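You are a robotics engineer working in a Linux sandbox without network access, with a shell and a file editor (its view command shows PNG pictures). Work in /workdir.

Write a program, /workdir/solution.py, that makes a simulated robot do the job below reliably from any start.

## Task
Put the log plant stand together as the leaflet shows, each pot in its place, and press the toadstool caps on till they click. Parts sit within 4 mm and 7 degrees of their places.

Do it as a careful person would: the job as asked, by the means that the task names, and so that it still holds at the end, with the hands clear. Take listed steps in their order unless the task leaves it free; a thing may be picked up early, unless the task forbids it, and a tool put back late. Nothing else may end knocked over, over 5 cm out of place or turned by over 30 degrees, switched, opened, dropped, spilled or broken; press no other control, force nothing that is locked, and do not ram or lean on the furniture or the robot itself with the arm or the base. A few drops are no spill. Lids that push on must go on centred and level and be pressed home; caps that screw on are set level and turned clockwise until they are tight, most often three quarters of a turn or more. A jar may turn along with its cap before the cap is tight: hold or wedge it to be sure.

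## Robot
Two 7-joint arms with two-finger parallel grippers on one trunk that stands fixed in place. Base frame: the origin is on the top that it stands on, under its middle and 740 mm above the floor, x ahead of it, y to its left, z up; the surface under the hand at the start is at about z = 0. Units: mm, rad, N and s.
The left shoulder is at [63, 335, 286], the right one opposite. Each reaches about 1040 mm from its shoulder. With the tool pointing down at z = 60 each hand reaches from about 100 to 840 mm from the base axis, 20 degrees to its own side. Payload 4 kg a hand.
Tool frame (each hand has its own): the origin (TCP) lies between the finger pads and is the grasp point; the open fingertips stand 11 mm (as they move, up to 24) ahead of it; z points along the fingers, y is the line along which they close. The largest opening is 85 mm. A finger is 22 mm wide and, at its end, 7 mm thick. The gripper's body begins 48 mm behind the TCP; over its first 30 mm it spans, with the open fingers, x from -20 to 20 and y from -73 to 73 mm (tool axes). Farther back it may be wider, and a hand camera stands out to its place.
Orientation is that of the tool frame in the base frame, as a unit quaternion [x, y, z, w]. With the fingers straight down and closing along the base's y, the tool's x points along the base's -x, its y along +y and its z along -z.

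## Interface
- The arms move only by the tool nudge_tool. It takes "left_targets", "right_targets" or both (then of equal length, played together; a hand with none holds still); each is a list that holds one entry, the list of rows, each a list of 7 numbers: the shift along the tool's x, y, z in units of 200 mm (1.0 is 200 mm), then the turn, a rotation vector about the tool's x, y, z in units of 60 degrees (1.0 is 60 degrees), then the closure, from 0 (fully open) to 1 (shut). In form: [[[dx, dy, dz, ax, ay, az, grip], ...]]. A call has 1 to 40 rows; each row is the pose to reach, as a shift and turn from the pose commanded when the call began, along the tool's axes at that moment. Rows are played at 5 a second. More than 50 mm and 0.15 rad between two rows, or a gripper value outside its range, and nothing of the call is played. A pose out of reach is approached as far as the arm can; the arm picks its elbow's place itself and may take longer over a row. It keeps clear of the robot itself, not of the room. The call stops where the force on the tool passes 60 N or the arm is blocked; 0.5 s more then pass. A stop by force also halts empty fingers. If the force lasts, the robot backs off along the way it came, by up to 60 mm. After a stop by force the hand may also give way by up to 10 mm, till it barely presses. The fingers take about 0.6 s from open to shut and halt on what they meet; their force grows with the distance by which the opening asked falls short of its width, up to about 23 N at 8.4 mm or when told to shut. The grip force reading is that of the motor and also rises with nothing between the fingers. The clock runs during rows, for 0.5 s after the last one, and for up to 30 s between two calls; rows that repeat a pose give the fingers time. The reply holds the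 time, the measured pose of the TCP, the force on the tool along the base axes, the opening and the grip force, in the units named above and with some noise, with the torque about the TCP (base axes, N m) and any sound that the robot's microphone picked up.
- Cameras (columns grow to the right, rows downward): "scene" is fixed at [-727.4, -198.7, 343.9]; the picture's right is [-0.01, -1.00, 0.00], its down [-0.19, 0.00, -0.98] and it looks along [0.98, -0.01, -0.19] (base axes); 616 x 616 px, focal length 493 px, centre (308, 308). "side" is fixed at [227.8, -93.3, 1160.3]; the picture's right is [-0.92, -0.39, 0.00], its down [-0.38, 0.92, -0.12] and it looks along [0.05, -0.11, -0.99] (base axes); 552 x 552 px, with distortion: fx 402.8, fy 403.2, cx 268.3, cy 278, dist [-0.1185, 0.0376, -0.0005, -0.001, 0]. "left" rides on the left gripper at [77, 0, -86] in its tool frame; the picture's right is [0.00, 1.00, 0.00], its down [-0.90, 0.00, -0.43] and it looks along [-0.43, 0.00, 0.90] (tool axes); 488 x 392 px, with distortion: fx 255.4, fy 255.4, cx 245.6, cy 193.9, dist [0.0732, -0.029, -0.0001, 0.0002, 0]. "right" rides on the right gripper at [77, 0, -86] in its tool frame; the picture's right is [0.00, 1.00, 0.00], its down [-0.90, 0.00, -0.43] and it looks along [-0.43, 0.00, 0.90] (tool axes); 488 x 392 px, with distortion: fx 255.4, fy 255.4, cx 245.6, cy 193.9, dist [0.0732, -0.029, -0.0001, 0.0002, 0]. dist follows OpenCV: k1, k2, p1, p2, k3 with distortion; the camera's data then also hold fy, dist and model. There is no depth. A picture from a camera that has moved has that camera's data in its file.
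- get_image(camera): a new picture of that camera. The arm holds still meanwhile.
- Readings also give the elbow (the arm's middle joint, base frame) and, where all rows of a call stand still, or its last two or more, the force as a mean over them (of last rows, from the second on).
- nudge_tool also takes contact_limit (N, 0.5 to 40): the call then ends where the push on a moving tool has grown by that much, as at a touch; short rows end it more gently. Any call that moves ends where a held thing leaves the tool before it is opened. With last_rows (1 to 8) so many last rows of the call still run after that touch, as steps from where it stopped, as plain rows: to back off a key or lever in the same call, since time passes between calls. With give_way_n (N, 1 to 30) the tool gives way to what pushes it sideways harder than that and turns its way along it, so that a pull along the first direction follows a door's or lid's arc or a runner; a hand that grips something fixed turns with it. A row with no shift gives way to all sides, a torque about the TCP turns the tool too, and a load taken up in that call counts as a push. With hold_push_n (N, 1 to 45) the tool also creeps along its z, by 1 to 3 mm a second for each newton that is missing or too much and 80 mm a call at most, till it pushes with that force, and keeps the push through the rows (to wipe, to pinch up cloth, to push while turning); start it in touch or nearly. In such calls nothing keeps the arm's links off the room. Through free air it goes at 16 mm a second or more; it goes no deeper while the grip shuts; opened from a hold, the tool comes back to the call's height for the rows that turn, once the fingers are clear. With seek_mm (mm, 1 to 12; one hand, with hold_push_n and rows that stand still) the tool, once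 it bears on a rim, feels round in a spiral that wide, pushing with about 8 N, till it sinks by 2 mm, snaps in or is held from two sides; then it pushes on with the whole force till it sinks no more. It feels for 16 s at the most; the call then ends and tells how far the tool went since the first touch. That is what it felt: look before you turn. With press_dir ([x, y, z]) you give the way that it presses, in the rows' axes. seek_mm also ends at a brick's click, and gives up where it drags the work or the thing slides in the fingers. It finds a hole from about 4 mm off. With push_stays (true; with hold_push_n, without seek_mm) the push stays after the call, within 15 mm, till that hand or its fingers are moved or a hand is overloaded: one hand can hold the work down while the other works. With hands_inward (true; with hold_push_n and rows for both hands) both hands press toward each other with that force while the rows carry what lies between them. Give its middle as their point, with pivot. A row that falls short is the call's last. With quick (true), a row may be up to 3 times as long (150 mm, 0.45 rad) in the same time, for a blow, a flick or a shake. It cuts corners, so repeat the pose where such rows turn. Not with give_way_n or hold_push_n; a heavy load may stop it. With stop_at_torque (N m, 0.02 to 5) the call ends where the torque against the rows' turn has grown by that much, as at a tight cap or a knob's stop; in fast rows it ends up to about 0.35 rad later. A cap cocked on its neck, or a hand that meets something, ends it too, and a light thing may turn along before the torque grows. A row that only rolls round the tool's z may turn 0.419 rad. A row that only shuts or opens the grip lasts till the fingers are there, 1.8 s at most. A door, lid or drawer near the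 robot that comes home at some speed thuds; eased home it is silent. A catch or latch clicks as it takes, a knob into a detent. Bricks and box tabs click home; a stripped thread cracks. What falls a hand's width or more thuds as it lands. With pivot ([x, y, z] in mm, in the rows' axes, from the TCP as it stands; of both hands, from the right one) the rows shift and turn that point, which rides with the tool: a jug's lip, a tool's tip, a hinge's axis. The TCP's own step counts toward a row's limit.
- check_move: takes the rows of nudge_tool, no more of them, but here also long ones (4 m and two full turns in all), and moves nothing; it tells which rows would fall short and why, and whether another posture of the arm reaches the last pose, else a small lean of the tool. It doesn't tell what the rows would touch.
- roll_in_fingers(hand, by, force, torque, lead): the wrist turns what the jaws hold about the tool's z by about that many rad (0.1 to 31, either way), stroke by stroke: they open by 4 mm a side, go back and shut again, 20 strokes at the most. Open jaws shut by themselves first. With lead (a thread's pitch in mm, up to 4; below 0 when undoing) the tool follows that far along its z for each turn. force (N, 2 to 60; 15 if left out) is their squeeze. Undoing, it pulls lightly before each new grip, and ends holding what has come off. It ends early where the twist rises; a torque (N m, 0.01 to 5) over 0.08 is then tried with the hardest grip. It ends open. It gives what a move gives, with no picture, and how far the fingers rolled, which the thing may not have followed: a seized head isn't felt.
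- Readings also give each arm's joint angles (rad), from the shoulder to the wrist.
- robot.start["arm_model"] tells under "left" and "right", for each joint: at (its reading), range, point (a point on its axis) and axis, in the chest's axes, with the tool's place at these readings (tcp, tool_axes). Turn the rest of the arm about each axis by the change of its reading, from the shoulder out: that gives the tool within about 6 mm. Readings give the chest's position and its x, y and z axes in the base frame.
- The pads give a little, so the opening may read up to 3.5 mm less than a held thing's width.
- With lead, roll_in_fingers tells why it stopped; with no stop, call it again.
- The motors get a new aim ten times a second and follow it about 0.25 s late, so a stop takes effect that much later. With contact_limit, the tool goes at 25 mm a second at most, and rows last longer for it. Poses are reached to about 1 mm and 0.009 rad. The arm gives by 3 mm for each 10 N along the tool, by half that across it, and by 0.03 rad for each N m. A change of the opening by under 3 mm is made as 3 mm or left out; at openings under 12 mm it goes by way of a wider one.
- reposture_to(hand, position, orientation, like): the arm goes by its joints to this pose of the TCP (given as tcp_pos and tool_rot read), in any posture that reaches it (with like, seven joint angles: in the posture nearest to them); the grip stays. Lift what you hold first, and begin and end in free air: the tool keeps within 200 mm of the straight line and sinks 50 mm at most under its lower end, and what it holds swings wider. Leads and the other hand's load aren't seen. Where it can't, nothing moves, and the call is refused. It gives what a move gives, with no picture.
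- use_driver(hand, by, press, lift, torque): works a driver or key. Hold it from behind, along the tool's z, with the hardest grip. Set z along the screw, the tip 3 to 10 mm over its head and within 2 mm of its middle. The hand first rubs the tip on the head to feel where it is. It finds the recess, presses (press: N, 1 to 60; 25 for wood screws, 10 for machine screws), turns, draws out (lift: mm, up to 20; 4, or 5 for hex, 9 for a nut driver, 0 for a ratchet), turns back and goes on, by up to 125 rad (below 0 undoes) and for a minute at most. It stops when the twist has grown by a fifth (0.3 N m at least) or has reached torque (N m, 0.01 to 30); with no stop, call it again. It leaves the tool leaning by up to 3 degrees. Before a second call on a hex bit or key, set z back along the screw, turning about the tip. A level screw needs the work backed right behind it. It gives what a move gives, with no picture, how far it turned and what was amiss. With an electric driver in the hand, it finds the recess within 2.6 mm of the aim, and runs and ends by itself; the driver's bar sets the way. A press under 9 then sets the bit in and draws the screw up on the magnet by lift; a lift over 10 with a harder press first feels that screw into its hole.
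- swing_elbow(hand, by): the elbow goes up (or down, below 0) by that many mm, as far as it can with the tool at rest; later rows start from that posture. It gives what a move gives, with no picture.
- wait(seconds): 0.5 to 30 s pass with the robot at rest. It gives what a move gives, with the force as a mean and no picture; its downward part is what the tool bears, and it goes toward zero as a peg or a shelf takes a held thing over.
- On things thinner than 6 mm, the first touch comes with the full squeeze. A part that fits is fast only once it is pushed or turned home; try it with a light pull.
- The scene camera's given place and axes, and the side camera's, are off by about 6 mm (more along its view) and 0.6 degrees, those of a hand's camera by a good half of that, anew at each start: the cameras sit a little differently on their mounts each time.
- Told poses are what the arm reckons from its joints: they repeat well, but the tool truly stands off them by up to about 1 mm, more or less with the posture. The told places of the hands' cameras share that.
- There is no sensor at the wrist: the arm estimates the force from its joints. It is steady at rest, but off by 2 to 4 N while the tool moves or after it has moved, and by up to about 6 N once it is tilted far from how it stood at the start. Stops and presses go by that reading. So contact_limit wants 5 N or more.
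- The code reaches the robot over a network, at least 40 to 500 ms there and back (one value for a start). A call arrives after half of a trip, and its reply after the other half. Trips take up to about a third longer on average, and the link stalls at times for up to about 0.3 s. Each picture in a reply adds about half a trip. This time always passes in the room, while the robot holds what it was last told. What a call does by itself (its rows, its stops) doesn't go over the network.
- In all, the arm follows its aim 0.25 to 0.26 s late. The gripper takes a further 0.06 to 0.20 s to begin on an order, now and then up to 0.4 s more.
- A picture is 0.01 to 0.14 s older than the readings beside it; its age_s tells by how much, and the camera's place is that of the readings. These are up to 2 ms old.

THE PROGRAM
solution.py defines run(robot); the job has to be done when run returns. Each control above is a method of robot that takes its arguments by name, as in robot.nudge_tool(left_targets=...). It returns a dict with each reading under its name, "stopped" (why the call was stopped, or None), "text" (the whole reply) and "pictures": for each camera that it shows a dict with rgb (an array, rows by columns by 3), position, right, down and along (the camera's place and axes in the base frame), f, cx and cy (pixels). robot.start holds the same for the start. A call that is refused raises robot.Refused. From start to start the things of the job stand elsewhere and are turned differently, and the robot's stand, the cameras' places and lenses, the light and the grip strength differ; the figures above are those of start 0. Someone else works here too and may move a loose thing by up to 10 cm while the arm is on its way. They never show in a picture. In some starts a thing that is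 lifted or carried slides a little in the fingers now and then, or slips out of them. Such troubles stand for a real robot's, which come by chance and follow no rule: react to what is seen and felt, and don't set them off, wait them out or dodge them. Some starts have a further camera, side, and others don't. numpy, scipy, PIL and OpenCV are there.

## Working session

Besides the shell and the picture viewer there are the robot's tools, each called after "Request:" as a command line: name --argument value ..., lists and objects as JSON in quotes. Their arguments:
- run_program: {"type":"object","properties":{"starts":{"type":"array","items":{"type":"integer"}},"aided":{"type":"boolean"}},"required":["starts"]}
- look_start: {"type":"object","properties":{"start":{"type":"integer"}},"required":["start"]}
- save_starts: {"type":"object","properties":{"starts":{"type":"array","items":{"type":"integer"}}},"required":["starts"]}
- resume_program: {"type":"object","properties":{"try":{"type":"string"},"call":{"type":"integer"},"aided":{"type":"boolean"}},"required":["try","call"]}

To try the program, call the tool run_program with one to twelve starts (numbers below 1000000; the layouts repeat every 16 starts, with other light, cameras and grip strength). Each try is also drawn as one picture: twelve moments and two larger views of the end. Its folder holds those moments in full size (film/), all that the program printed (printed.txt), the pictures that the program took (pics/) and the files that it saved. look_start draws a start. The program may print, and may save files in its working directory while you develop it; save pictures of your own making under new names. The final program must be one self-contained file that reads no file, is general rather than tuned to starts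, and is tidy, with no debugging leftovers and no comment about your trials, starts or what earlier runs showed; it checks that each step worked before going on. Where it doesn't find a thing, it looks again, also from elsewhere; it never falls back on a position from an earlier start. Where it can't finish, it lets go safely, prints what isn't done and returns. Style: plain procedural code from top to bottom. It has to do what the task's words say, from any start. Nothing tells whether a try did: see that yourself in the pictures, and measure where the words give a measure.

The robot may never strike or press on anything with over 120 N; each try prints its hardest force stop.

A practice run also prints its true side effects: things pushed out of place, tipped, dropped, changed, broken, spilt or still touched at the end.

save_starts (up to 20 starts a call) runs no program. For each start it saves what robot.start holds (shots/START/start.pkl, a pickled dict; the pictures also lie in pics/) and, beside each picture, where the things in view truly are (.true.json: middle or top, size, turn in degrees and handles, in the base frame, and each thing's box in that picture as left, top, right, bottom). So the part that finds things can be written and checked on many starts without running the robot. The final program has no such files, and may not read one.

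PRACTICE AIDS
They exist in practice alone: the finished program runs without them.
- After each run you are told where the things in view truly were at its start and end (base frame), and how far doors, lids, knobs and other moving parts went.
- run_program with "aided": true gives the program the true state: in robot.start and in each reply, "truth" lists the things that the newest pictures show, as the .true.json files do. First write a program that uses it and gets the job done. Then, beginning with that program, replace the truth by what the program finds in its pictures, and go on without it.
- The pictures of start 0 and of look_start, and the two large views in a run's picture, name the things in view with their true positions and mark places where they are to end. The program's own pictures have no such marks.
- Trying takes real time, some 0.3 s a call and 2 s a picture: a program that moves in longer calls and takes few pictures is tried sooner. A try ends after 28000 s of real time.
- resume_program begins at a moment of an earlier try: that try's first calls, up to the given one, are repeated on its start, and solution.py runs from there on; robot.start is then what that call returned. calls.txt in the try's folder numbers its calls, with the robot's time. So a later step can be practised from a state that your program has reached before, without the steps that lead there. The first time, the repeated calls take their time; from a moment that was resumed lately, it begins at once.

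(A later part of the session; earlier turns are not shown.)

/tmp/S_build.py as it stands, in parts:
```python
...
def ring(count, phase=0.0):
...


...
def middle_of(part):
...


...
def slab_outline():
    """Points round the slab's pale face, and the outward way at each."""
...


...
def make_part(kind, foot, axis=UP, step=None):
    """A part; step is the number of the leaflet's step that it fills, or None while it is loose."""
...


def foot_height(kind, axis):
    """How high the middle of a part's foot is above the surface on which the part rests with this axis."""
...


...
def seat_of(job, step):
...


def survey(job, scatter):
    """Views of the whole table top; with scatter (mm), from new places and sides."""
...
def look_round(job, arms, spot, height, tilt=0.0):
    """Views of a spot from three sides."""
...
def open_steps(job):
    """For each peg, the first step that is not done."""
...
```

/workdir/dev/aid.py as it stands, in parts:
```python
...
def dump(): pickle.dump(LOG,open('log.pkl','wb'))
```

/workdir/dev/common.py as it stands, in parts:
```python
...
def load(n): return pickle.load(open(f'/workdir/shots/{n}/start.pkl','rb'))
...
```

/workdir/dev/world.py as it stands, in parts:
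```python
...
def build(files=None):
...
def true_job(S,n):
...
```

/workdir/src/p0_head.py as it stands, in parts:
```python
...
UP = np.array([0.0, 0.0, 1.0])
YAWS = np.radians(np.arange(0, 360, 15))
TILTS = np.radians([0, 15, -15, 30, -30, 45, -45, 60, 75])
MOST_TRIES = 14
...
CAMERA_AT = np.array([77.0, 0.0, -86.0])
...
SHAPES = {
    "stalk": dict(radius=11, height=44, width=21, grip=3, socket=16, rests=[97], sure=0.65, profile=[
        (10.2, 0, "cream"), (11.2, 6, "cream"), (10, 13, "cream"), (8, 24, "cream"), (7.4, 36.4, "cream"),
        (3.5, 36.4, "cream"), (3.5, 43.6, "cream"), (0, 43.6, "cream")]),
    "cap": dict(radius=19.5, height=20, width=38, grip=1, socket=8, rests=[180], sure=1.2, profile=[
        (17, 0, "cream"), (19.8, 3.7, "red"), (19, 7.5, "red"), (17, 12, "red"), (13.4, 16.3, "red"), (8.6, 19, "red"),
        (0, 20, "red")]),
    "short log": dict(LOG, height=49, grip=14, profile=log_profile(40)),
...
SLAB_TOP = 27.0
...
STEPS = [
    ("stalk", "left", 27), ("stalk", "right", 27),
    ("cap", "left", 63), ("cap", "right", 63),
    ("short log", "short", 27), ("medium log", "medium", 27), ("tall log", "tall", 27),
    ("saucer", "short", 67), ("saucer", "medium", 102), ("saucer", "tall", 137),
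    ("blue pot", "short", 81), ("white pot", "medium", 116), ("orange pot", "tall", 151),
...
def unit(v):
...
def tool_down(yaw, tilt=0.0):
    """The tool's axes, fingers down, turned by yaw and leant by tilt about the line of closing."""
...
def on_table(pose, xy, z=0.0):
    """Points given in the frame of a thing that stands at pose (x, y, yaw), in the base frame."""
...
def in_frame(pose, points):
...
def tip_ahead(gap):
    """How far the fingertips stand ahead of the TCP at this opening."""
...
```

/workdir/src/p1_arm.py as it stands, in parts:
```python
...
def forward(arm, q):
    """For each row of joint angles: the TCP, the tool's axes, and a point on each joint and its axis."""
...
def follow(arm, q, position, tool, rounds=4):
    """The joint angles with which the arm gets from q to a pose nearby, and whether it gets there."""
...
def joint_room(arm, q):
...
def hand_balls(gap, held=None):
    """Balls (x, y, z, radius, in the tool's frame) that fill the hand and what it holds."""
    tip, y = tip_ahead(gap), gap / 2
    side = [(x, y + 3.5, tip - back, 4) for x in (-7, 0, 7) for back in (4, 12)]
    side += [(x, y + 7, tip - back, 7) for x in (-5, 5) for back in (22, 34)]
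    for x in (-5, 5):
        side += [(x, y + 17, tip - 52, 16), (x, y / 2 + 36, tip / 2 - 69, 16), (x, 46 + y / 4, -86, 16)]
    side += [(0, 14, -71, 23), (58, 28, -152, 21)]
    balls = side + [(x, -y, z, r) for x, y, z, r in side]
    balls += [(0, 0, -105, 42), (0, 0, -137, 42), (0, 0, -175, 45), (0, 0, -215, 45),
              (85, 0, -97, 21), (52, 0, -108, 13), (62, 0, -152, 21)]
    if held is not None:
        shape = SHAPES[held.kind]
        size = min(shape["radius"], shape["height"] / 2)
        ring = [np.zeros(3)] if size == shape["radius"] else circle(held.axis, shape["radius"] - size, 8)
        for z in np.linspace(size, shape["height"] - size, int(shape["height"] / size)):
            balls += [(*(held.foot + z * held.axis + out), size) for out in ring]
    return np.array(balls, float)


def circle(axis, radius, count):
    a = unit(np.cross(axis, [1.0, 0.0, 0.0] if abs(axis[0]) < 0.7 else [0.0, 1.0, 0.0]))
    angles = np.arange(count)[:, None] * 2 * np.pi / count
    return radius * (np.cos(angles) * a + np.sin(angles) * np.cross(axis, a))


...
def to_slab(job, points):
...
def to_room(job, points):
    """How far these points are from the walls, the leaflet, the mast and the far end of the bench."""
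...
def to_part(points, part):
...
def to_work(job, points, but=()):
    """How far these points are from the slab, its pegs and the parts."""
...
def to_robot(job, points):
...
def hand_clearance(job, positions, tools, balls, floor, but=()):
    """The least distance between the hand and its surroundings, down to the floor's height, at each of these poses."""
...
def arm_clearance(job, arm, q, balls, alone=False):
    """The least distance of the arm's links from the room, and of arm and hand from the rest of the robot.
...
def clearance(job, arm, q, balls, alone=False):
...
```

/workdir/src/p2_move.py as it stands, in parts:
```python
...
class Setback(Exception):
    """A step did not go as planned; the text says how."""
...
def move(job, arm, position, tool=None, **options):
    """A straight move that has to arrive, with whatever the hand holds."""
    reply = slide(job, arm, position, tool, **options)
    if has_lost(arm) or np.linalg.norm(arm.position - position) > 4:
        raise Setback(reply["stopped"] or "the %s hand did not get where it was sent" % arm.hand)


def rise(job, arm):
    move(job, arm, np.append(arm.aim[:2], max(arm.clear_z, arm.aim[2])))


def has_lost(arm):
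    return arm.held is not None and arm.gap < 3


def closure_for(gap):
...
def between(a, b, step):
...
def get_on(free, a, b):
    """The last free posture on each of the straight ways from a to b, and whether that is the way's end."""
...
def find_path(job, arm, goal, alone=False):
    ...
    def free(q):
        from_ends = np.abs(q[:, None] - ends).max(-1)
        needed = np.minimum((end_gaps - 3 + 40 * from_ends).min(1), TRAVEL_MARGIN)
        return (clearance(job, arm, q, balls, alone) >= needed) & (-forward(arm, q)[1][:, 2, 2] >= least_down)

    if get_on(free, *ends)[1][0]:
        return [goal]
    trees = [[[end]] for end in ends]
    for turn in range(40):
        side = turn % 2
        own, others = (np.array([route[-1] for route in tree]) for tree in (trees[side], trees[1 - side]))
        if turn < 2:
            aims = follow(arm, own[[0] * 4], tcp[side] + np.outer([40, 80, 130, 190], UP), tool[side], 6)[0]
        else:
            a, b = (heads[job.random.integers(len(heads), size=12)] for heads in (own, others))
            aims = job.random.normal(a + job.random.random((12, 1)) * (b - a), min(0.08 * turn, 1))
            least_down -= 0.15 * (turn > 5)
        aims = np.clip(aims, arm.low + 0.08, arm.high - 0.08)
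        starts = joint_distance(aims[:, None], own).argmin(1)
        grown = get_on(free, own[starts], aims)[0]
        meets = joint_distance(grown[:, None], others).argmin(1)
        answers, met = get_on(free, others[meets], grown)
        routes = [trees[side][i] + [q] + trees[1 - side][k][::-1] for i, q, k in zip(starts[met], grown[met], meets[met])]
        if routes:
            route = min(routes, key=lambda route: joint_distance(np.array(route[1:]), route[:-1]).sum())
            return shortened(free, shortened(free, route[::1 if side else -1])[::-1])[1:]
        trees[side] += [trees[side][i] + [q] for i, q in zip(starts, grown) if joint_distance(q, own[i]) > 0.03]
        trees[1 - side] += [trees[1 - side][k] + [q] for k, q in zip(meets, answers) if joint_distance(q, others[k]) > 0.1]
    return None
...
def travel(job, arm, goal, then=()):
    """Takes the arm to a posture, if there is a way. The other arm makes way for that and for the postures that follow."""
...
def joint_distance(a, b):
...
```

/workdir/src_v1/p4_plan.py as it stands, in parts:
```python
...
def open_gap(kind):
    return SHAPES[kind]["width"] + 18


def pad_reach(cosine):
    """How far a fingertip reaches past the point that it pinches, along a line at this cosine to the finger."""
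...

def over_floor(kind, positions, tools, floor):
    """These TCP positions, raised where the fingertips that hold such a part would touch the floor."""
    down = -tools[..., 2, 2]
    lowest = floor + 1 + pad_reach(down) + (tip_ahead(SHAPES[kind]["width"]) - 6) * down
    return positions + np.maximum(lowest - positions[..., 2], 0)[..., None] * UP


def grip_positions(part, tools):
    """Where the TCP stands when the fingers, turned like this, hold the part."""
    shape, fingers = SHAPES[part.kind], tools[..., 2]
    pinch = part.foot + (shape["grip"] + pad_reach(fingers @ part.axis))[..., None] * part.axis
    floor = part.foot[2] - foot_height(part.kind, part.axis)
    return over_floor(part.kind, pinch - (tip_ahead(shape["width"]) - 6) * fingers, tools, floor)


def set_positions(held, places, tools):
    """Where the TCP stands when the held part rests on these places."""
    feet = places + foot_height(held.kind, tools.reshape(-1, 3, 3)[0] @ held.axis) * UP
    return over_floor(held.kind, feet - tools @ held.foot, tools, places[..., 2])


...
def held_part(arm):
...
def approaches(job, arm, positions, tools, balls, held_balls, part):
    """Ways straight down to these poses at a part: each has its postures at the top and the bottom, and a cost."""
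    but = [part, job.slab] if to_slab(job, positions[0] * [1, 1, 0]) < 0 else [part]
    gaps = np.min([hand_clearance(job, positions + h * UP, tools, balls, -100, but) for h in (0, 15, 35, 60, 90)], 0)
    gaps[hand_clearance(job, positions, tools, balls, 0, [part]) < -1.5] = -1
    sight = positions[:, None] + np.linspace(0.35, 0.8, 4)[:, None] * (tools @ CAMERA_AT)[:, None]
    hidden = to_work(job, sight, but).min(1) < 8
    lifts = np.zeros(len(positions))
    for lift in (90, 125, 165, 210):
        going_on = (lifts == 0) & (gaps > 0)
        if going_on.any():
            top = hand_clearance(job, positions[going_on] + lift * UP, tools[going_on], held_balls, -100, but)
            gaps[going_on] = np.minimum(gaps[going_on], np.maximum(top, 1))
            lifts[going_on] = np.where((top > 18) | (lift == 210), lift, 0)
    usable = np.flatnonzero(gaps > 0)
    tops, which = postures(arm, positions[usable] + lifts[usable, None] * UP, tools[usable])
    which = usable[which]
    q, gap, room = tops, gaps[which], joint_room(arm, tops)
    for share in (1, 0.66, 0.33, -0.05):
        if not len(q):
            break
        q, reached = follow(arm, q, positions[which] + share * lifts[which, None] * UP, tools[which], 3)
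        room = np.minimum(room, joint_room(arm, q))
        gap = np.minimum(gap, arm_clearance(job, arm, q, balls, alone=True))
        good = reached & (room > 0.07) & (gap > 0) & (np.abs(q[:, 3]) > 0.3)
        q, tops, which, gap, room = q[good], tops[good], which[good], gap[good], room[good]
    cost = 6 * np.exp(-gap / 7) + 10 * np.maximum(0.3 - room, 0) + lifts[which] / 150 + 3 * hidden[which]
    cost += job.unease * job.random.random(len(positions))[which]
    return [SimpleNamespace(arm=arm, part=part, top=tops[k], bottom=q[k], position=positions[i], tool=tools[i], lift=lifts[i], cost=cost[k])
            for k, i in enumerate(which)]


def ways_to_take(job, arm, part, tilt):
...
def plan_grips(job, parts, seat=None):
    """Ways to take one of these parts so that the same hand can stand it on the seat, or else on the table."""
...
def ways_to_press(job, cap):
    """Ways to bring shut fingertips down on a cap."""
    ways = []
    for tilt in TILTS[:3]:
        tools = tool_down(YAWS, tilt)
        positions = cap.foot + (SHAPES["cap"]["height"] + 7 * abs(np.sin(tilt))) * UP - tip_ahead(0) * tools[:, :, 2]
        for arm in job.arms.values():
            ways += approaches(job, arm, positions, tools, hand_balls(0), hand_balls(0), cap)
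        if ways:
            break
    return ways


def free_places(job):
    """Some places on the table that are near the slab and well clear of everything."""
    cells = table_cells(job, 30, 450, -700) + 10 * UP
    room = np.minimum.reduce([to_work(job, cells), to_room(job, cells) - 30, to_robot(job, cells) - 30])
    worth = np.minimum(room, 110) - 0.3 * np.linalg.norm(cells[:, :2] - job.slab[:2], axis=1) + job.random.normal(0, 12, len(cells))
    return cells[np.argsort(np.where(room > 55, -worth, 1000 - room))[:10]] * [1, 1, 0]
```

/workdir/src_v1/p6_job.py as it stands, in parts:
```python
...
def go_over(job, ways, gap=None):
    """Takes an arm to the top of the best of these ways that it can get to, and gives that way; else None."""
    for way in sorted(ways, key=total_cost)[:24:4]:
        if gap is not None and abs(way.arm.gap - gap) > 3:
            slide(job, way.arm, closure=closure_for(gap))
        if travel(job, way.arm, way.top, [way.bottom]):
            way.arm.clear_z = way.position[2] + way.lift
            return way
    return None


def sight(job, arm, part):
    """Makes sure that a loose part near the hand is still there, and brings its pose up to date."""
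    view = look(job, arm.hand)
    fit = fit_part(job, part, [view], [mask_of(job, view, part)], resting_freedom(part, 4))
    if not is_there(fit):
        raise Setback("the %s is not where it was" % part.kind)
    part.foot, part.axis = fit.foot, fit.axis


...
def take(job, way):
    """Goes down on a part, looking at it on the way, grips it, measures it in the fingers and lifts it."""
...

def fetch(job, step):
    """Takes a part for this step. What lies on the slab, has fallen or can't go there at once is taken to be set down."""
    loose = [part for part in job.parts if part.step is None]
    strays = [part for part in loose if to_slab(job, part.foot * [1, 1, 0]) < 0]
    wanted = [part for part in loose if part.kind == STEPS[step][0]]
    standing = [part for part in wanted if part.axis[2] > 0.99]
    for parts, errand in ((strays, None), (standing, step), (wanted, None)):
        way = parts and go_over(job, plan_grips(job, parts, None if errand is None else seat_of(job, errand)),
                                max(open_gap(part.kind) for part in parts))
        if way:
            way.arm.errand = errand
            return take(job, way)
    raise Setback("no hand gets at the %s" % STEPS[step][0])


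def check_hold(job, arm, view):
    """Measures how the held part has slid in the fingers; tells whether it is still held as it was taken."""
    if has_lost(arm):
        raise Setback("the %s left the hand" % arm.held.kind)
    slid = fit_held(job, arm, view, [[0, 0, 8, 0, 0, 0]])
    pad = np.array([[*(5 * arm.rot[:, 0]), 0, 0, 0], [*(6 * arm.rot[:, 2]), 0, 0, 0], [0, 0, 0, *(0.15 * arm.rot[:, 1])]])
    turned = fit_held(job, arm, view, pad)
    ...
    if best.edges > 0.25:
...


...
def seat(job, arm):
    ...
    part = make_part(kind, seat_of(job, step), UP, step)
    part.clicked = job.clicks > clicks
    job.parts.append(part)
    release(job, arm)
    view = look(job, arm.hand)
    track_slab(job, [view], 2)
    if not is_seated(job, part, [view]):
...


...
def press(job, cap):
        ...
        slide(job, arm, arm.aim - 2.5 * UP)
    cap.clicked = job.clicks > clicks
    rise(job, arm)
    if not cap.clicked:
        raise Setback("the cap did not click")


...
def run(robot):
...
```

```bash
cd /workdir; python - <<'EOF'
def sub(path, old, new, count=1):
    s=open(path).read(); assert old in s, (path, old[:60]); open(path,'w').write(s.replace(old,new,count))
def cut(path, start, end, new):
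    s=open(path).read(); a=s.index(start); b=s.index(end,a) if end else len(s); open(path,'w').write(s[:a]+new+s[b:])
import builtins
open('/workdir/dev/ed.py','w').write('''def sub(path, old, new, count=1):
    path='/workdir/src/'+path; s=open(path).read(); assert old in s, (path, old[:60]); open(path,'w').write(s.replace(old,new,count))
def cut(path, start, end, new):
    path='/workdir/src/'+path; s=open(path).read(); a=s.index(start); b=s.index(end,a) if end else len(s); open(path,'w').write(s[:a]+new+s[b:])
''')
EOF
cd dev; python - <<'EOF'
from ed import *
# cap underside
sub('p0_head.py','''        (17, 0, "cream"), (19.8, 3.7, "red"), (19, 7.5, "red"), (17, 12, "red"), (13.4, 16.3, "red"), (8.6, 19, "red"),
        (0, 20, "red")]),''','''        (3.8, 0, "soil"), (17, 0, "cream"), (19.6, 2.5, "cream"), (19.8, 3.7, "red"), (19, 7.5, "red"), (17, 12, "red"),
        (13.4, 16.3, "red"), (8.6, 19, "red"), (0, 20, "red")]),''')
sub('p0_head.py','YAWS = np.radians(np.arange(0, 360, 15))','YAWS = np.radians(np.arange(0, 360, 15))\nHEIGHTS = np.array([0, 15, 35, 60, 90, 125, 165, 210])')
cut('p1_arm.py','''    if held is not None:
        shape = SHAPES[held.kind]''','def circle(','''    return np.array(balls + ([] if held is None else part_balls(held)), float)


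def part_balls(part):
    shape = SHAPES[part.kind]
    size = min(shape["radius"], shape["height"] / 2)
    layer = [np.zeros(3)] if size == shape["radius"] else circle(part.axis, shape["radius"] - size, 8)
    heights = np.linspace(size, shape["height"] - size, int(shape["height"] / size) - 1)
    return [(*(part.foot + z * part.axis + out), size) for z in heights for out in layer]


''')
sub('p2_move.py','''        grown = get_on(free, own[starts], aims)[0]
''','''        grown, arrived = get_on(free, own[starts], aims)
        grown = np.where(arrived[:, None], grown, 0.7 * grown + 0.3 * own[starts])
''')
sub('p2_move.py','for turn in range(40):','for turn in range(70):')
sub('p2_move.py','''    return arm.held is not None and arm.gap < 3''','''    return arm.held is not None and arm.gap < SHAPES[arm.held.kind]["width"] / 3''')
sub('p2_move.py','''    if has_lost(arm) or np.linalg.norm(arm.position - position) > 4:''','''    if has_lost(arm) or "left the tool" in reply["text"] or np.linalg.norm(arm.position - position) > 4:''')

sub('p4_plan.py','return SHAPES[kind]["width"] + 18','return SHAPES[kind]["width"] + 14')
cut('p4_plan.py','def over_floor(','def grip_positions','''def over_floor(gap, positions, tools, floor):
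    """These TCP positions, raised where the fingertips, at this opening, would touch the floor."""
    down = -tools[..., 2, 2]
    lowest = floor + 1 + pad_reach(down) + (tip_ahead(gap) - 6) * down
    return positions + np.maximum(lowest - positions[..., 2], 0)[..., None] * UP


def floor_of(part):
    return part.foot[2] - foot_height(part.kind, part.axis)


''')
sub('p4_plan.py','''    floor = part.foot[2] - foot_height(part.kind, part.axis)
    return over_floor(part.kind, pinch - (tip_ahead(shape["width"]) - 6) * fingers, tools, floor)''','''    return over_floor(shape["width"], pinch - (tip_ahead(shape["width"]) - 6) * fingers, tools, floor_of(part))''')
sub('p4_plan.py','return over_floor(held.kind, feet','return over_floor(SHAPES[held.kind]["width"], feet')
cut('p4_plan.py','''    gaps = np.min([hand_clearance(job, positions + h * UP''','''    usable = np.flatnonzero(gaps > 0)''','''    both = np.vstack([balls, held_balls])
    gaps = np.array([hand_clearance(job, positions + h * UP, tools, balls if h < 90 else both, -100, but) for h in HEIGHTS])
    gaps[0, hand_clearance(job, positions, tools, balls, 0, [part]) < -1.5] = -1
    least = np.minimum.accumulate(gaps)
    best = np.argmax(np.minimum(gaps, 18) - HEIGHTS[:, None] / 40 - 100 * (least <= 0) - 500 * (HEIGHTS[:, None] < 90), 0)
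    lifts, gaps = HEIGHTS[best], least[best, np.arange(len(best))]
    sight = positions[:, None] + np.linspace(0.35, 0.8, 4)[:, None] * (tools @ CAMERA_AT)[:, None]
    hidden = to_work(job, sight, but).min(1) < 8
''')
sub('p4_plan.py','gap = np.minimum(gap, arm_clearance(job, arm, q, balls, alone=True))','gap = np.minimum(gap, arm_clearance(job, arm, q, both, alone=True))')
sub('p4_plan.py','''    for tilt in TILTS[:3]:
        tools = tool_down(YAWS, tilt)
        positions = cap.foot''','''    for tilt in TILTS[:7]:
        tools = tool_down(YAWS, tilt)
        positions = cap.foot''')
sub('p4_plan.py','''def free_places(job):''','''def ways_to_push(job, part):
    """Ways to set shut fingertips beside a part, each with a stroke that pushes it out to where it has more room."""
    own, shut, middle = np.array(part_balls(part)), hand_balls(0), middle_of(part)
    but = [part, job.slab] if floor_of(part) > SLAB_TOP / 2 else [part]
    ways = []
    for yaw, heading in zip(YAWS, ring(len(YAWS))):
        centres = own[:, :3] + np.outer([0, 10, 20, 35, 55], heading)[:, None]
        room = (np.minimum.reduce([to_work(job, centres, but), to_room(job, centres), to_robot(job, centres)]) - own[:, 3]).min(1)
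        if room.min() < min(room[0], 5) - 2.5:
            continue
        tools = tool_down(yaw + np.repeat(YAWS[::6], 5), np.tile(TILTS[:5], 4))
        behind = np.max((middle - own[:, :3]) @ heading + own[:, 3]) + 19
        tips = middle * [1, 1, 0] - behind * heading
        positions = over_floor(0, tips - (tip_ahead(0) - 6) * tools[:, :, 2], tools, floor_of(part) + 2)
        stroke = 65 * heading
        clear = np.min([hand_clearance(job, positions + t * stroke, tools, shut, 0, but) for t in (0.25, 0.5, 0.75, 1)], 0) > 0
        for arm in job.arms.values() if clear.any() else ():
            for way in approaches(job, arm, positions[clear], tools[clear], shut, shut, None):
                way.stroke, way.cost = stroke, way.cost - min(room[-1], 45) / 3
                ways.append(way)
    return [way for way in sorted(ways, key=total_cost)[:100] if can_slide(job, way.arm, way.bottom, way.position + way.stroke, way.tool)]


def can_slide(job, arm, q, position, tool):
    q, reached = follow(arm, q, position, tool, 6)
    return reached[0] and joint_room(arm, q)[0] > 0.05 and arm_clearance(job, arm, q, hand_balls(0), alone=True)[0] > 0


def gets_hemmed_in(job, part):
    """Whether the stand, once built up to this part's turn, would leave the fingers no good way to it."""
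    turn = max(step for step, (kind, _, _) in enumerate(STEPS) if kind == part.kind)
    later = SimpleNamespace(**vars(job))
    later.parts, later.unease = [make_part(STEPS[step][0], seat_of(job, step)) for step in range(turn)], 0
    ways = (way for tilt in TILTS[:7] for arm in job.arms.values() for way in ways_to_take(later, arm, part, tilt))
    return to_slab(job, part.foot) < 170 and not any(way.cost < 6 for way in ways)


def free_places(job):''')
cut('p6_job.py','''    for way in sorted(ways, key=total_cost)[:24:4]:''','def sight(','''    ways = sorted(ways, key=total_cost)
    for _ in range(5):
        if not ways:
            break
        way = ways[0]
        if gap is not None and abs(way.arm.gap - gap) > 3:
            slide(job, way.arm, closure=closure_for(gap))
        if travel(job, way.arm, way.top, [way.bottom]):
            way.arm.clear_z = way.position[2] + way.lift
            return way
        ways = [other for other in ways if other.arm is not way.arm or joint_distance(other.top, way.top) > 0.8]
    return None


''')
cut('p6_job.py','def fetch(job, step):','def check_hold','''def push_clear(job, parts):
    """Pushes one of these parts, which the fingers don't get round, out into the open; tells whether it could."""
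    way = go_over(job, [way for part in parts for way in ways_to_push(job, part)], 0)
    if way is None:
        return False
    job.stale = True
    move(job, way.arm, way.position + 45 * UP, way.tool)
    move(job, way.arm, way.position, step=5, contact_limit=8)
    slide(job, way.arm, way.position + way.stroke, step=3, contact_limit=8)
    move(job, way.arm, way.position)
    rise(job, way.arm)
    return True


def fetch(job, step):
    """Takes a part for this step. First, though, what is in the way, has fallen or is badly placed is put elsewhere."""
    loose = [part for part in job.parts if part.step is None]
    strays = [part for part in loose if to_slab(job, middle_of(part) * [1, 1, 0]) < 0]
    hemmed_in = [part for part in loose if part.kind != STEPS[step][0] and gets_hemmed_in(job, part)]
    wanted = [part for part in loose if part.kind == STEPS[step][0]]
    standing = [part for part in wanted if part.axis[2] > 0.99]
    for parts, errand in ((strays, None), (hemmed_in, None), (standing, step), (wanted, None)):
        way = parts and go_over(job, plan_grips(job, parts, None if errand is None else seat_of(job, errand)),
                                max(open_gap(part.kind) for part in parts))
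        if way:
            way.arm.errand = errand
            return take(job, way)
        if errand is None and push_clear(job, parts):
            return
    raise Setback("no hand gets at the %s" % STEPS[step][0])


''')
sub('p6_job.py','''    part.clicked = job.clicks > clicks
    job.parts.append(part)
    release(job, arm)
''','''    job.parts.append(part)
    release(job, arm)
    part.clicked = job.clicks > clicks
''')
sub('p6_job.py','''    cap.clicked = job.clicks > clicks
    rise(job, arm)
''','''    rise(job, arm)
    cap.clicked = job.clicks > clicks
''')
EOF
cat > mc.py <<'EOF'
"""Monte Carlo of the planner and the job's logic with a kinematic mock: python mc.py first last [drop probability]"""
import sys; sys.path.insert(0,'/workdir/dev')
from world import *
import time,copy,traceback
NS=types.SimpleNamespace
np.set_printoptions(linewidth=220,suppress=True,precision=2)
def simulate(seed,pdrop,verbose=False,S=None):
    S=S or build(); n=seed%16; rng=np.random.default_rng(seed+1000); UP=S.UP
    W=true_job(S,n); start=load(n); ev=[]; st=NS(t=0.,moved=False,drop_in=None,minc=99,push=None)
    W.parts=[S.make_part(p.kind,p.foot) for p in W.parts]
    say=lambda *a:(ev.append(' '.join(map(str,a))),verbose and print(*a))
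    victim=None if rng.random()<0.3 else W.parts[rng.integers(13)]
    def room(part,W=W):
        b=np.array(S.part_balls(part)); c=b[:,:3]
        but=[part]+([W.slab] if S.floor_of(part)>10 else [])
        y=S.in_frame(W.wall,c)[:,1]
        return (np.minimum.reduce([S.to_work(W,c,but),S.to_room(W,c)+W.wall_doubt*300,S.to_robot(W,c),y+800])-b[:,3]).min()
    def shove():
        for k in range(200):
            d=rng.uniform(40,100)*S.ring(1,rng.uniform(0,7))[0]
            if victim is None:
                old=W.slab; W.slab=old+[d[0],d[1],rng.normal(0,0.05)]
                rim=S.on_table(W.slab,S.slab_outline()[0]*1.08,10)
                if min(S.to_work(W,rim,[W.slab]).min(),S.to_room(W,rim).min(),S.to_robot(W,rim).min())>5: return say('SLAB moved',old,W.slab)
                W.slab=old
            else:
                old=victim.foot; victim.foot=old+d
                if room(victim)>8: return say('moved',victim.kind,old,victim.foot)
                victim.foot=old
    def land(kind,xy,axis,far):
        for k in range(300):
            if axis is None:
                rests=S.SHAPES[kind]['rests']; tilt=0 if rng.random()<0.25 else np.radians(rests[rng.integers(len(rests))])
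                ax=np.sin(tilt)*S.ring(1,rng.uniform(0,7))[0]+np.cos(tilt)*UP
            else: ax=axis
            mid=np.append(xy+rng.normal(0,(12+k)*(far>0)+k/3,2),0); z=27*(S.to_slab(W,mid)<-5)
            p=S.make_part(kind,mid-ax*[1,1,0]*S.SHAPES[kind]['height']/2+(z+S.foot_height(kind,ax))*UP,ax)
            if room(p)>0: break
        if far and z==0:
            lying=abs(ax[2])<0.5; way=np.cross(UP,ax)*rng.choice([-1,1]) if lying else S.ring(1,rng.uniform(0,7))[0]
            for k in range(int(rng.exponential(100 if lying else 40)/2)):
                p.foot=p.foot+2*way
                if room(p)<0: p.foot=p.foot-2*way; break
        W.parts.append(p); say('  lands',kind,S.middle_of(p).round(),'tilt',round(np.degrees(np.arccos(ax[2]))),'room',round(room(p)))
    def set_q(job,arm,q):
        st.t+=np.abs(q-arm.q).max()/0.33
        arm.q=q; tcp,rot=(a[0] for a in S.forward(arm,q)[:2]); arm.position,arm.rot=tcp,rot
    def maybe_drop(job,arm):
        if arm.held is not None and st.drop_in is not None:
            st.drop_in-=1
            if st.drop_in<0:
                st.drop_in=None; arm.gap=0; say('DROP',arm.held.kind,arm.position.round()); land(arm.held.kind,arm.position[:2],None,1); return True
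    def slide(job,arm,position=None,tool=None,closure=None,step=40,dwell=0,**o):
        position=arm.aim if position is None else position; tool=arm.aim_rot if tool is None else tool
        q=arm.q; a=arm.position
        for t in np.linspace(0,1,2+int(np.linalg.norm(position-a)/25))[1:]: q,ok=S.follow(arm,q,a+t*(position-a),tool)
        if not ok[0] or S.joint_room(arm,q)[0]<0: say('UNREACHED',position,q)
        up=position[2]-a[2]
        set_q(job,arm,q[0]); arm.aim,arm.aim_rot=position,tool; st.t+=1.5
        if step==3 and o.get('contact_limit')==8:
            p=min([p for p in W.parts if p.step is None],key=lambda p:S.to_part(a*[1,1,0]+UP*(S.floor_of(p)+8),p)); W.parts=[x for x in W.parts if x is not p]
            say('PUSH',p.kind,S.middle_of(p).round(),(position-a).round()); land(p.kind,(S.middle_of(p)+(position-a)*55/65)[:2],p.axis,0)
        if closure is not None:
            arm.closure=closure; arm.gap=85*(1-closure)
            if closure==1 and st.taking is not None:
                p=st.taking; st.taking=None; arm.gap=S.SHAPES[p.kind]['width']; W.parts=[x for x in W.parts if x is not p]
                st.drop_in=rng.choice([0,0,0,1,2]) if rng.random()<pdrop else None
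        if arm.held is None and arm.gap==0 and o.get('contact_limit')==10: job.clicks+=1
        lost=up>30 and arm.gap>3 and maybe_drop(job,arm)
        return dict(stopped='the held thing left the tool' if lost else None,text='')
    def run_path(job,arm,path):
        arm.clear_z=0; balls=S.hand_balls(arm.gap,arm.held)
        for q in path:
            W.arms=job.arms; W.floor=0; qs=S.between(arm.q,q,0.05); c=S.clearance(W,arm,qs,balls).min()
            st.minc=min(st.minc,c)
            if c<-5: say('NEAR',arm.hand,round(c))
            set_q(job,arm,q); arm.aim,arm.aim_rot=arm.position,arm.rot; st.t+=1.5
            if maybe_drop(job,arm): raise S.Setback('left the hand')
    def sync(job):
        job.slab=W.slab.copy(); job.parts=[]
        for p in W.parts:
            k=copy.copy(p); k.true=p; job.parts.append(k)
    def get_bearings(job):
        job.leaflet,job.wall=W.leaflet,W.wall; v=S.survey(job,0); job.wall_doubt=0.01; job.slab=W.slab.copy()
        if len(v)<8: say('survey views',len(v))
        for h in (300,170):
            for arm in job.arms.values():
                v=S.look_round(job,[arm],S.on_table(job.slab,(0,0),27),h)
                if len(v)<3: say('cal views',arm.hand,h,len(v))
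            sync(job); job.floor=45
        if victim is None: shove(); sync(job)
    def take_stock(job):
        v=S.look_round(job,job.arms.values(),S.on_table(job.slab,(0,0),70),340,tilt=-0.3)
        if not v: raise S.Setback('no camera gets to the slab')
        clicked={p.step for p in job.parts if p.clicked}
        if S.open_steps(job) and all(a.held is None for a in job.arms.values()): S.survey(job,0)
        sync(job)
        for p in job.parts: p.clicked=p.step in clicked
    def sight(job,arm,part):
        t=getattr(part,'true',None)
        if t is victim and t is not None and not st.moved: st.moved=True; shove()
        t=min([p for p in W.parts if p.kind==part.kind and p.step is None],key=lambda p:np.linalg.norm(S.middle_of(p)-S.middle_of(part)))
        if np.linalg.norm(S.middle_of(t)-S.middle_of(part))>12 or t.axis@part.axis<0.95: raise S.Setback('not where it was')
        part.foot,part.axis=t.foot,t.axis; st.taking=t if sys._getframe(1).f_code.co_name=='take' else None
    st.taking=None
    real_release=S.release
    def release(job,arm):
        h=S.held_part(arm); last=job.parts[-1]; st.drop_in=None
        if last.step is not None: W.parts.append(S.make_part(h.kind,last.foot,UP,last.step))
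        else:
            lean=np.degrees(np.arccos(np.clip(h.axis[2],-1,1))); sh=S.SHAPES[h.kind]
            tip=68 if h.kind in('cap','saucer') else np.degrees(np.arctan2(sh['profile'][0][0],sh['height']*0.45))-3
            say('SETDOWN',h.kind,S.middle_of(h).round(),'lean',round(lean),'tool',round(np.degrees(np.arccos(-arm.rot[2,2]))))
            t=np.radians(0 if lean<tip else sh['rests'][-1]); land(h.kind,S.middle_of(h)[:2],np.sin(t)*S.unit(h.axis*[1,1,0]+[1e-6,0,0])+np.cos(t)*UP,0)
        real_release(job,arm)
    def fit_held(job,arm,view,freedom):
        p=S.held_part(arm); p.edges=p.merit=1; return p
    def take_readings(job,reply):
        if reply is start:
            real_tr(job,reply); st.job=job
    real_tr=S.take_readings; real_fp=S.find_path; stats=NS(fail=0,n=0)
    def find_path(job,arm,goal,alone=False):
        t=time.time(); p=real_fp(job,arm,goal,alone); stats.n+=1; stats.fail+=p is None
        if p is None and time.time()-t>0.1:
            say('nopath',arm.hand,alone,arm.q,goal)
            pickle.dump((n,job.parts,job.slab,job.floor,{h:(a.q,a.gap,a.held) for h,a in job.arms.items()},arm.hand,goal,alone),open('/tmp/nopath.pkl','ab'))
        return p
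    real_fetch=S.fetch
    def fetch(job,step):
        st.taking=None
        if verbose: print('fetch',step,S.STEPS[step])
        return real_fetch(job,step)
    new=dict(slide=slide,run_path=run_path,get_bearings=get_bearings,take_stock=take_stock,sight=sight,release=release,fit_held=fit_held,take_readings=take_readings,
             look=lambda job,c:NS(),track_slab=lambda *a:0,is_seated=lambda *a:True,make_model=lambda p:None,find_path=find_path,fetch=fetch,
             print=lambda *a:say(*a))
    old={k:S.__dict__.get(k) for k in new}; S.__dict__.update(new); t=time.process_time()
    try: S.run(NS(start=start,wait=lambda seconds:None,Refused=KeyError))
    except Exception: say('CRASH',traceback.format_exc())
    S.__dict__.update(old)
    order=[p.step for p in W.parts if p.step is not None]
    ok=ev[-1].startswith('The plant') and order==list(range(13))
    print('OK  ' if ok else 'FAIL',seed,'t %.0f cpu %.0f minc %.0f paths %d/%d'%(st.t,time.process_time()-t,st.minc,stats.fail,stats.n),*['%s %d'%(k,sum(e.startswith(k) for e in ev)) for k in('DROP','SETDOWN','PUSH','Setback: no','Setback: there','NEAR','UNREACHED','SLAB')],flush=True)
    if not ok or any(e.startswith(('NEAR','UNREACHED')) for e in ev):
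        for e in ev[:40]: print('        ',e)
    return st.job,ok
if __name__=='__main__':
    S=build()
    for seed in range(int(sys.argv[1]),int(sys.argv[2])): simulate(seed,float(sys.argv[3]),len(sys.argv)>4,S)
EOF
export OMP_NUM_THREADS=1 OPENBLAS_NUM_THREADS=1; timeout 500 python mc.py 0 3 0.2 v
```

```text
fetch 0 ('stalk', 'left', 27)
fetch 1 ('stalk', 'right', 27)
fetch 2 ('cap', 'left', 63)
fetch 3 ('cap', 'right', 63)
moved cap [278.  52.   0.] [257.96  99.4    0.  ]
Setback: not where it was
fetch 3 ('cap', 'right', 63)
fetch 4 ('short log', 'short', 27)
fetch 5 ('medium log', 'medium', 27)
fetch 6 ('tall log', 'tall', 27)
fetch 7 ('saucer', 'short', 67)
fetch 8 ('saucer', 'medium', 102)
DROP saucer [ 384. -167.  215.]
  lands saucer [ 420. -139.   56.] tilt 90 room 17
Setback: left the hand
fetch 8 ('saucer', 'medium', 102)
SETDOWN saucer [ 669. -345.    8.] lean 0 tool 60
  lands saucer [ 669. -345.   11.] tilt 0 room 120
fetch 8 ('saucer', 'medium', 102)
fetch 9 ('saucer', 'tall', 137)
fetch 10 ('blue pot', 'short', 81)
fetch 11 ('white pot', 'medium', 116)
fetch 12 ('orange pot', 'tall', 151)
DROP orange pot [ 537. -198.  135.]
  lands orange pot [ 462. -188.   21.] tilt 80 room 1
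Setback: the held thing left the tool
fetch 12 ('orange pot', 'tall', 151)
PUSH orange pot [ 462. -188.   21.] [ 17. -63.   0.]
  lands orange pot [ 477. -241.   21.] tilt 80 room 19
fetch 12 ('orange pot', 'tall', 151)
DROP orange pot [ 412. -307.  141.]
  lands orange pot [ 365. -321.   21.] tilt 80 room 25
Setback: left the hand
fetch 12 ('orange pot', 'tall', 151)
SETDOWN orange pot [ 287. -472.   22.] lean 0 tool 65
  lands orange pot [ 287. -472.   25.] tilt 0 room 107
fetch 12 ('orange pot', 'tall', 151)
The plant stand is put together.
OK   0 t 1074 cpu 25 minc 21 paths 0/144 DROP 3 SETDOWN 2 PUSH 1 Setback: no 1 Setback: there 0 NEAR 0 UNREACHED 0 SLAB 0
fetch 0 ('stalk', 'left', 27)
moved stalk [ 168. -157.    0.] [ 228.01 -107.48    0.  ]
Setback: not where it was
fetch 0 ('stalk', 'left', 27)
DROP stalk [ 228. -107.  117.]
  lands stalk [240. -84.   9.] tilt 97 room 8
Setback: the held thing left the tool
fetch 0 ('stalk', 'left', 27)
fetch 1 ('stalk', 'right', 27)
PUSH stalk [240. -84.   9.] [-46. -46.   0.]
  lands stalk [ 201. -123.    9.] tilt 97 room 20
fetch 1 ('stalk', 'right', 27)
Setback: there is no place to set the stalk down
Setback: there is no place to set the stalk down
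Setback: there is no place to set the stalk down
Setback: there is no place to set the stalk down
Setback: there is no place to set the stalk down
Setback: there is no place to set the stalk down
Setback: there is no place to set the stalk down
Setback: there is no place to set the stalk down
Setback: there is no place to set the stalk down
Setback: there is no place to set the stalk down
Setback: there is no place to set the stalk down
Setback: there is no place to set the stalk down
Setback: there is no place to set the stalk down
Setback: there is no place to set the stalk down
Setback: there is no place to set the stalk down
Setback: there is no place to set the stalk down
Not done: stalk (right peg), cap (left peg), cap (right peg), short log (short peg), medium log (medium peg), tall log (tall peg), saucer (short peg), saucer (medium peg), saucer (tall peg), blue pot (short peg), white pot (medium peg), orange pot (tall peg)
FAIL 1 t 605 cpu 18 minc 23 paths 0/140 DROP 1 SETDOWN 0 PUSH 1 Setback: no 1 Setback: there 16 NEAR 0 UNREACHED 0 SLAB 0
         moved stalk [ 168. -157.    0.] [ 228.01 -107.48    0.  ]
         Setback: not where it was
         DROP stalk [ 228. -107.  117.]
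           lands stalk [240. -84.   9.] tilt 97 room 8
         Setback: the held thing left the tool
         PUSH stalk [240. -84.   9.] [-46. -46.   0.]
           lands stalk [ 201. -123.    9.] tilt 97 room 20
         Setback: there is no place to set the stalk down
         Setback: there is no place to set the stalk down
         Setback: there is no place to set the stalk down
         Setback: there is no place to set the stalk down
         Setback: there is no place to set the stalk down
         Setback: there is no place to set the stalk down
         Setback: there is no place to set the stalk down
         Setback: there is no place to set the stalk down
         Setback: there is no place to set the stalk down
         Setback: there is no place to set the stalk down
         Setback: there is no place to set the stalk down
         Setback: there is no place to set the stalk down
         Setback: there is no place to set the stalk down
         Setback: there is no place to set the stalk down
         Setback: there is no place to set the stalk down
         Setback: there is no place to set the stalk down
         Not done: stalk (right peg), cap (left peg), cap (right peg), short log (short peg), medium log (medium peg), tall log (tall peg), saucer (short peg), saucer (medium peg), saucer (tall peg), blue pot (short peg), white pot (medium peg), orange pot (tall peg)
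survey views 7
fetch 0 ('stalk', 'left', 27)
moved stalk [451. -70.   0.] [373.35 -35.78   0.  ]
Setback: not where it was
fetch 0 ('stalk', 'left', 27)
fetch 1 ('stalk', 'right', 27)
fetch 2 ('cap', 'left', 63)
DROP cap [ 120. -188.  116.]
  lands cap [  99. -188.   10.] tilt 0 room 76
Setback: the held thing left the tool
fetch 2 ('cap', 'left', 63)
fetch 3 ('cap', 'right', 63)
fetch 4 ('short log', 'short', 27)
DROP short log [ 57.  78. 130.]
  lands short log [100.  53.  18.] tilt 91 room 42
Setback: the held thing left the tool
fetch 4 ('short log', 'short', 27)
SETDOWN short log [  62. -160.   22.] lean 1 tool 75
  lands short log [  62. -160.   24.] tilt 0 room 100
fetch 4 ('short log', 'short', 27)
fetch 5 ('medium log', 'medium', 27)
DROP medium log [ 355. -156.  188.]
  lands medium log [ 342. -187.   45.] tilt 91 room 6
Setback: left the hand
fetch 5 ('medium log', 'medium', 27)
PUSH medium log [ 342. -187.   45.] [ 46. -46.   0.]
  lands medium log [ 381. -226.   45.] tilt 91 room 13
fetch 5 ('medium log', 'medium', 27)
SETDOWN medium log [179.  58.  42.] lean 16 tool 75
  lands medium log [179.  58.  42.] tilt 0 room 74
fetch 5 ('medium log', 'medium', 27)
fetch 6 ('tall log', 'tall', 27)
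DROP tall log [180. 169. 194.]
  lands tall log [200. 145.  18.] tilt 91 room 23
Setback: the held thing left the tool
fetch 6 ('tall log', 'tall', 27)
SETDOWN tall log [ 241. -297.   59.] lean 16 tool 75
  lands tall log [ 241. -297.   60.] tilt 0 room 42
fetch 6 ('tall log', 'tall', 27)
fetch 7 ('saucer', 'short', 67)
fetch 8 ('saucer', 'medium', 102)
fetch 9 ('saucer', 'tall', 137)
fetch 10 ('blue pot', 'short', 81)
fetch 11 ('white pot', 'medium', 116)
fetch 12 ('orange pot', 'tall', 151)
The plant stand is put together.
OK   2 t 1013 cpu 23 minc 20 paths 0/148 DROP 4 SETDOWN 3 PUSH 1 Setback: no 1 Setback: there 0 NEAR 0 UNREACHED 0 SLAB 0
```

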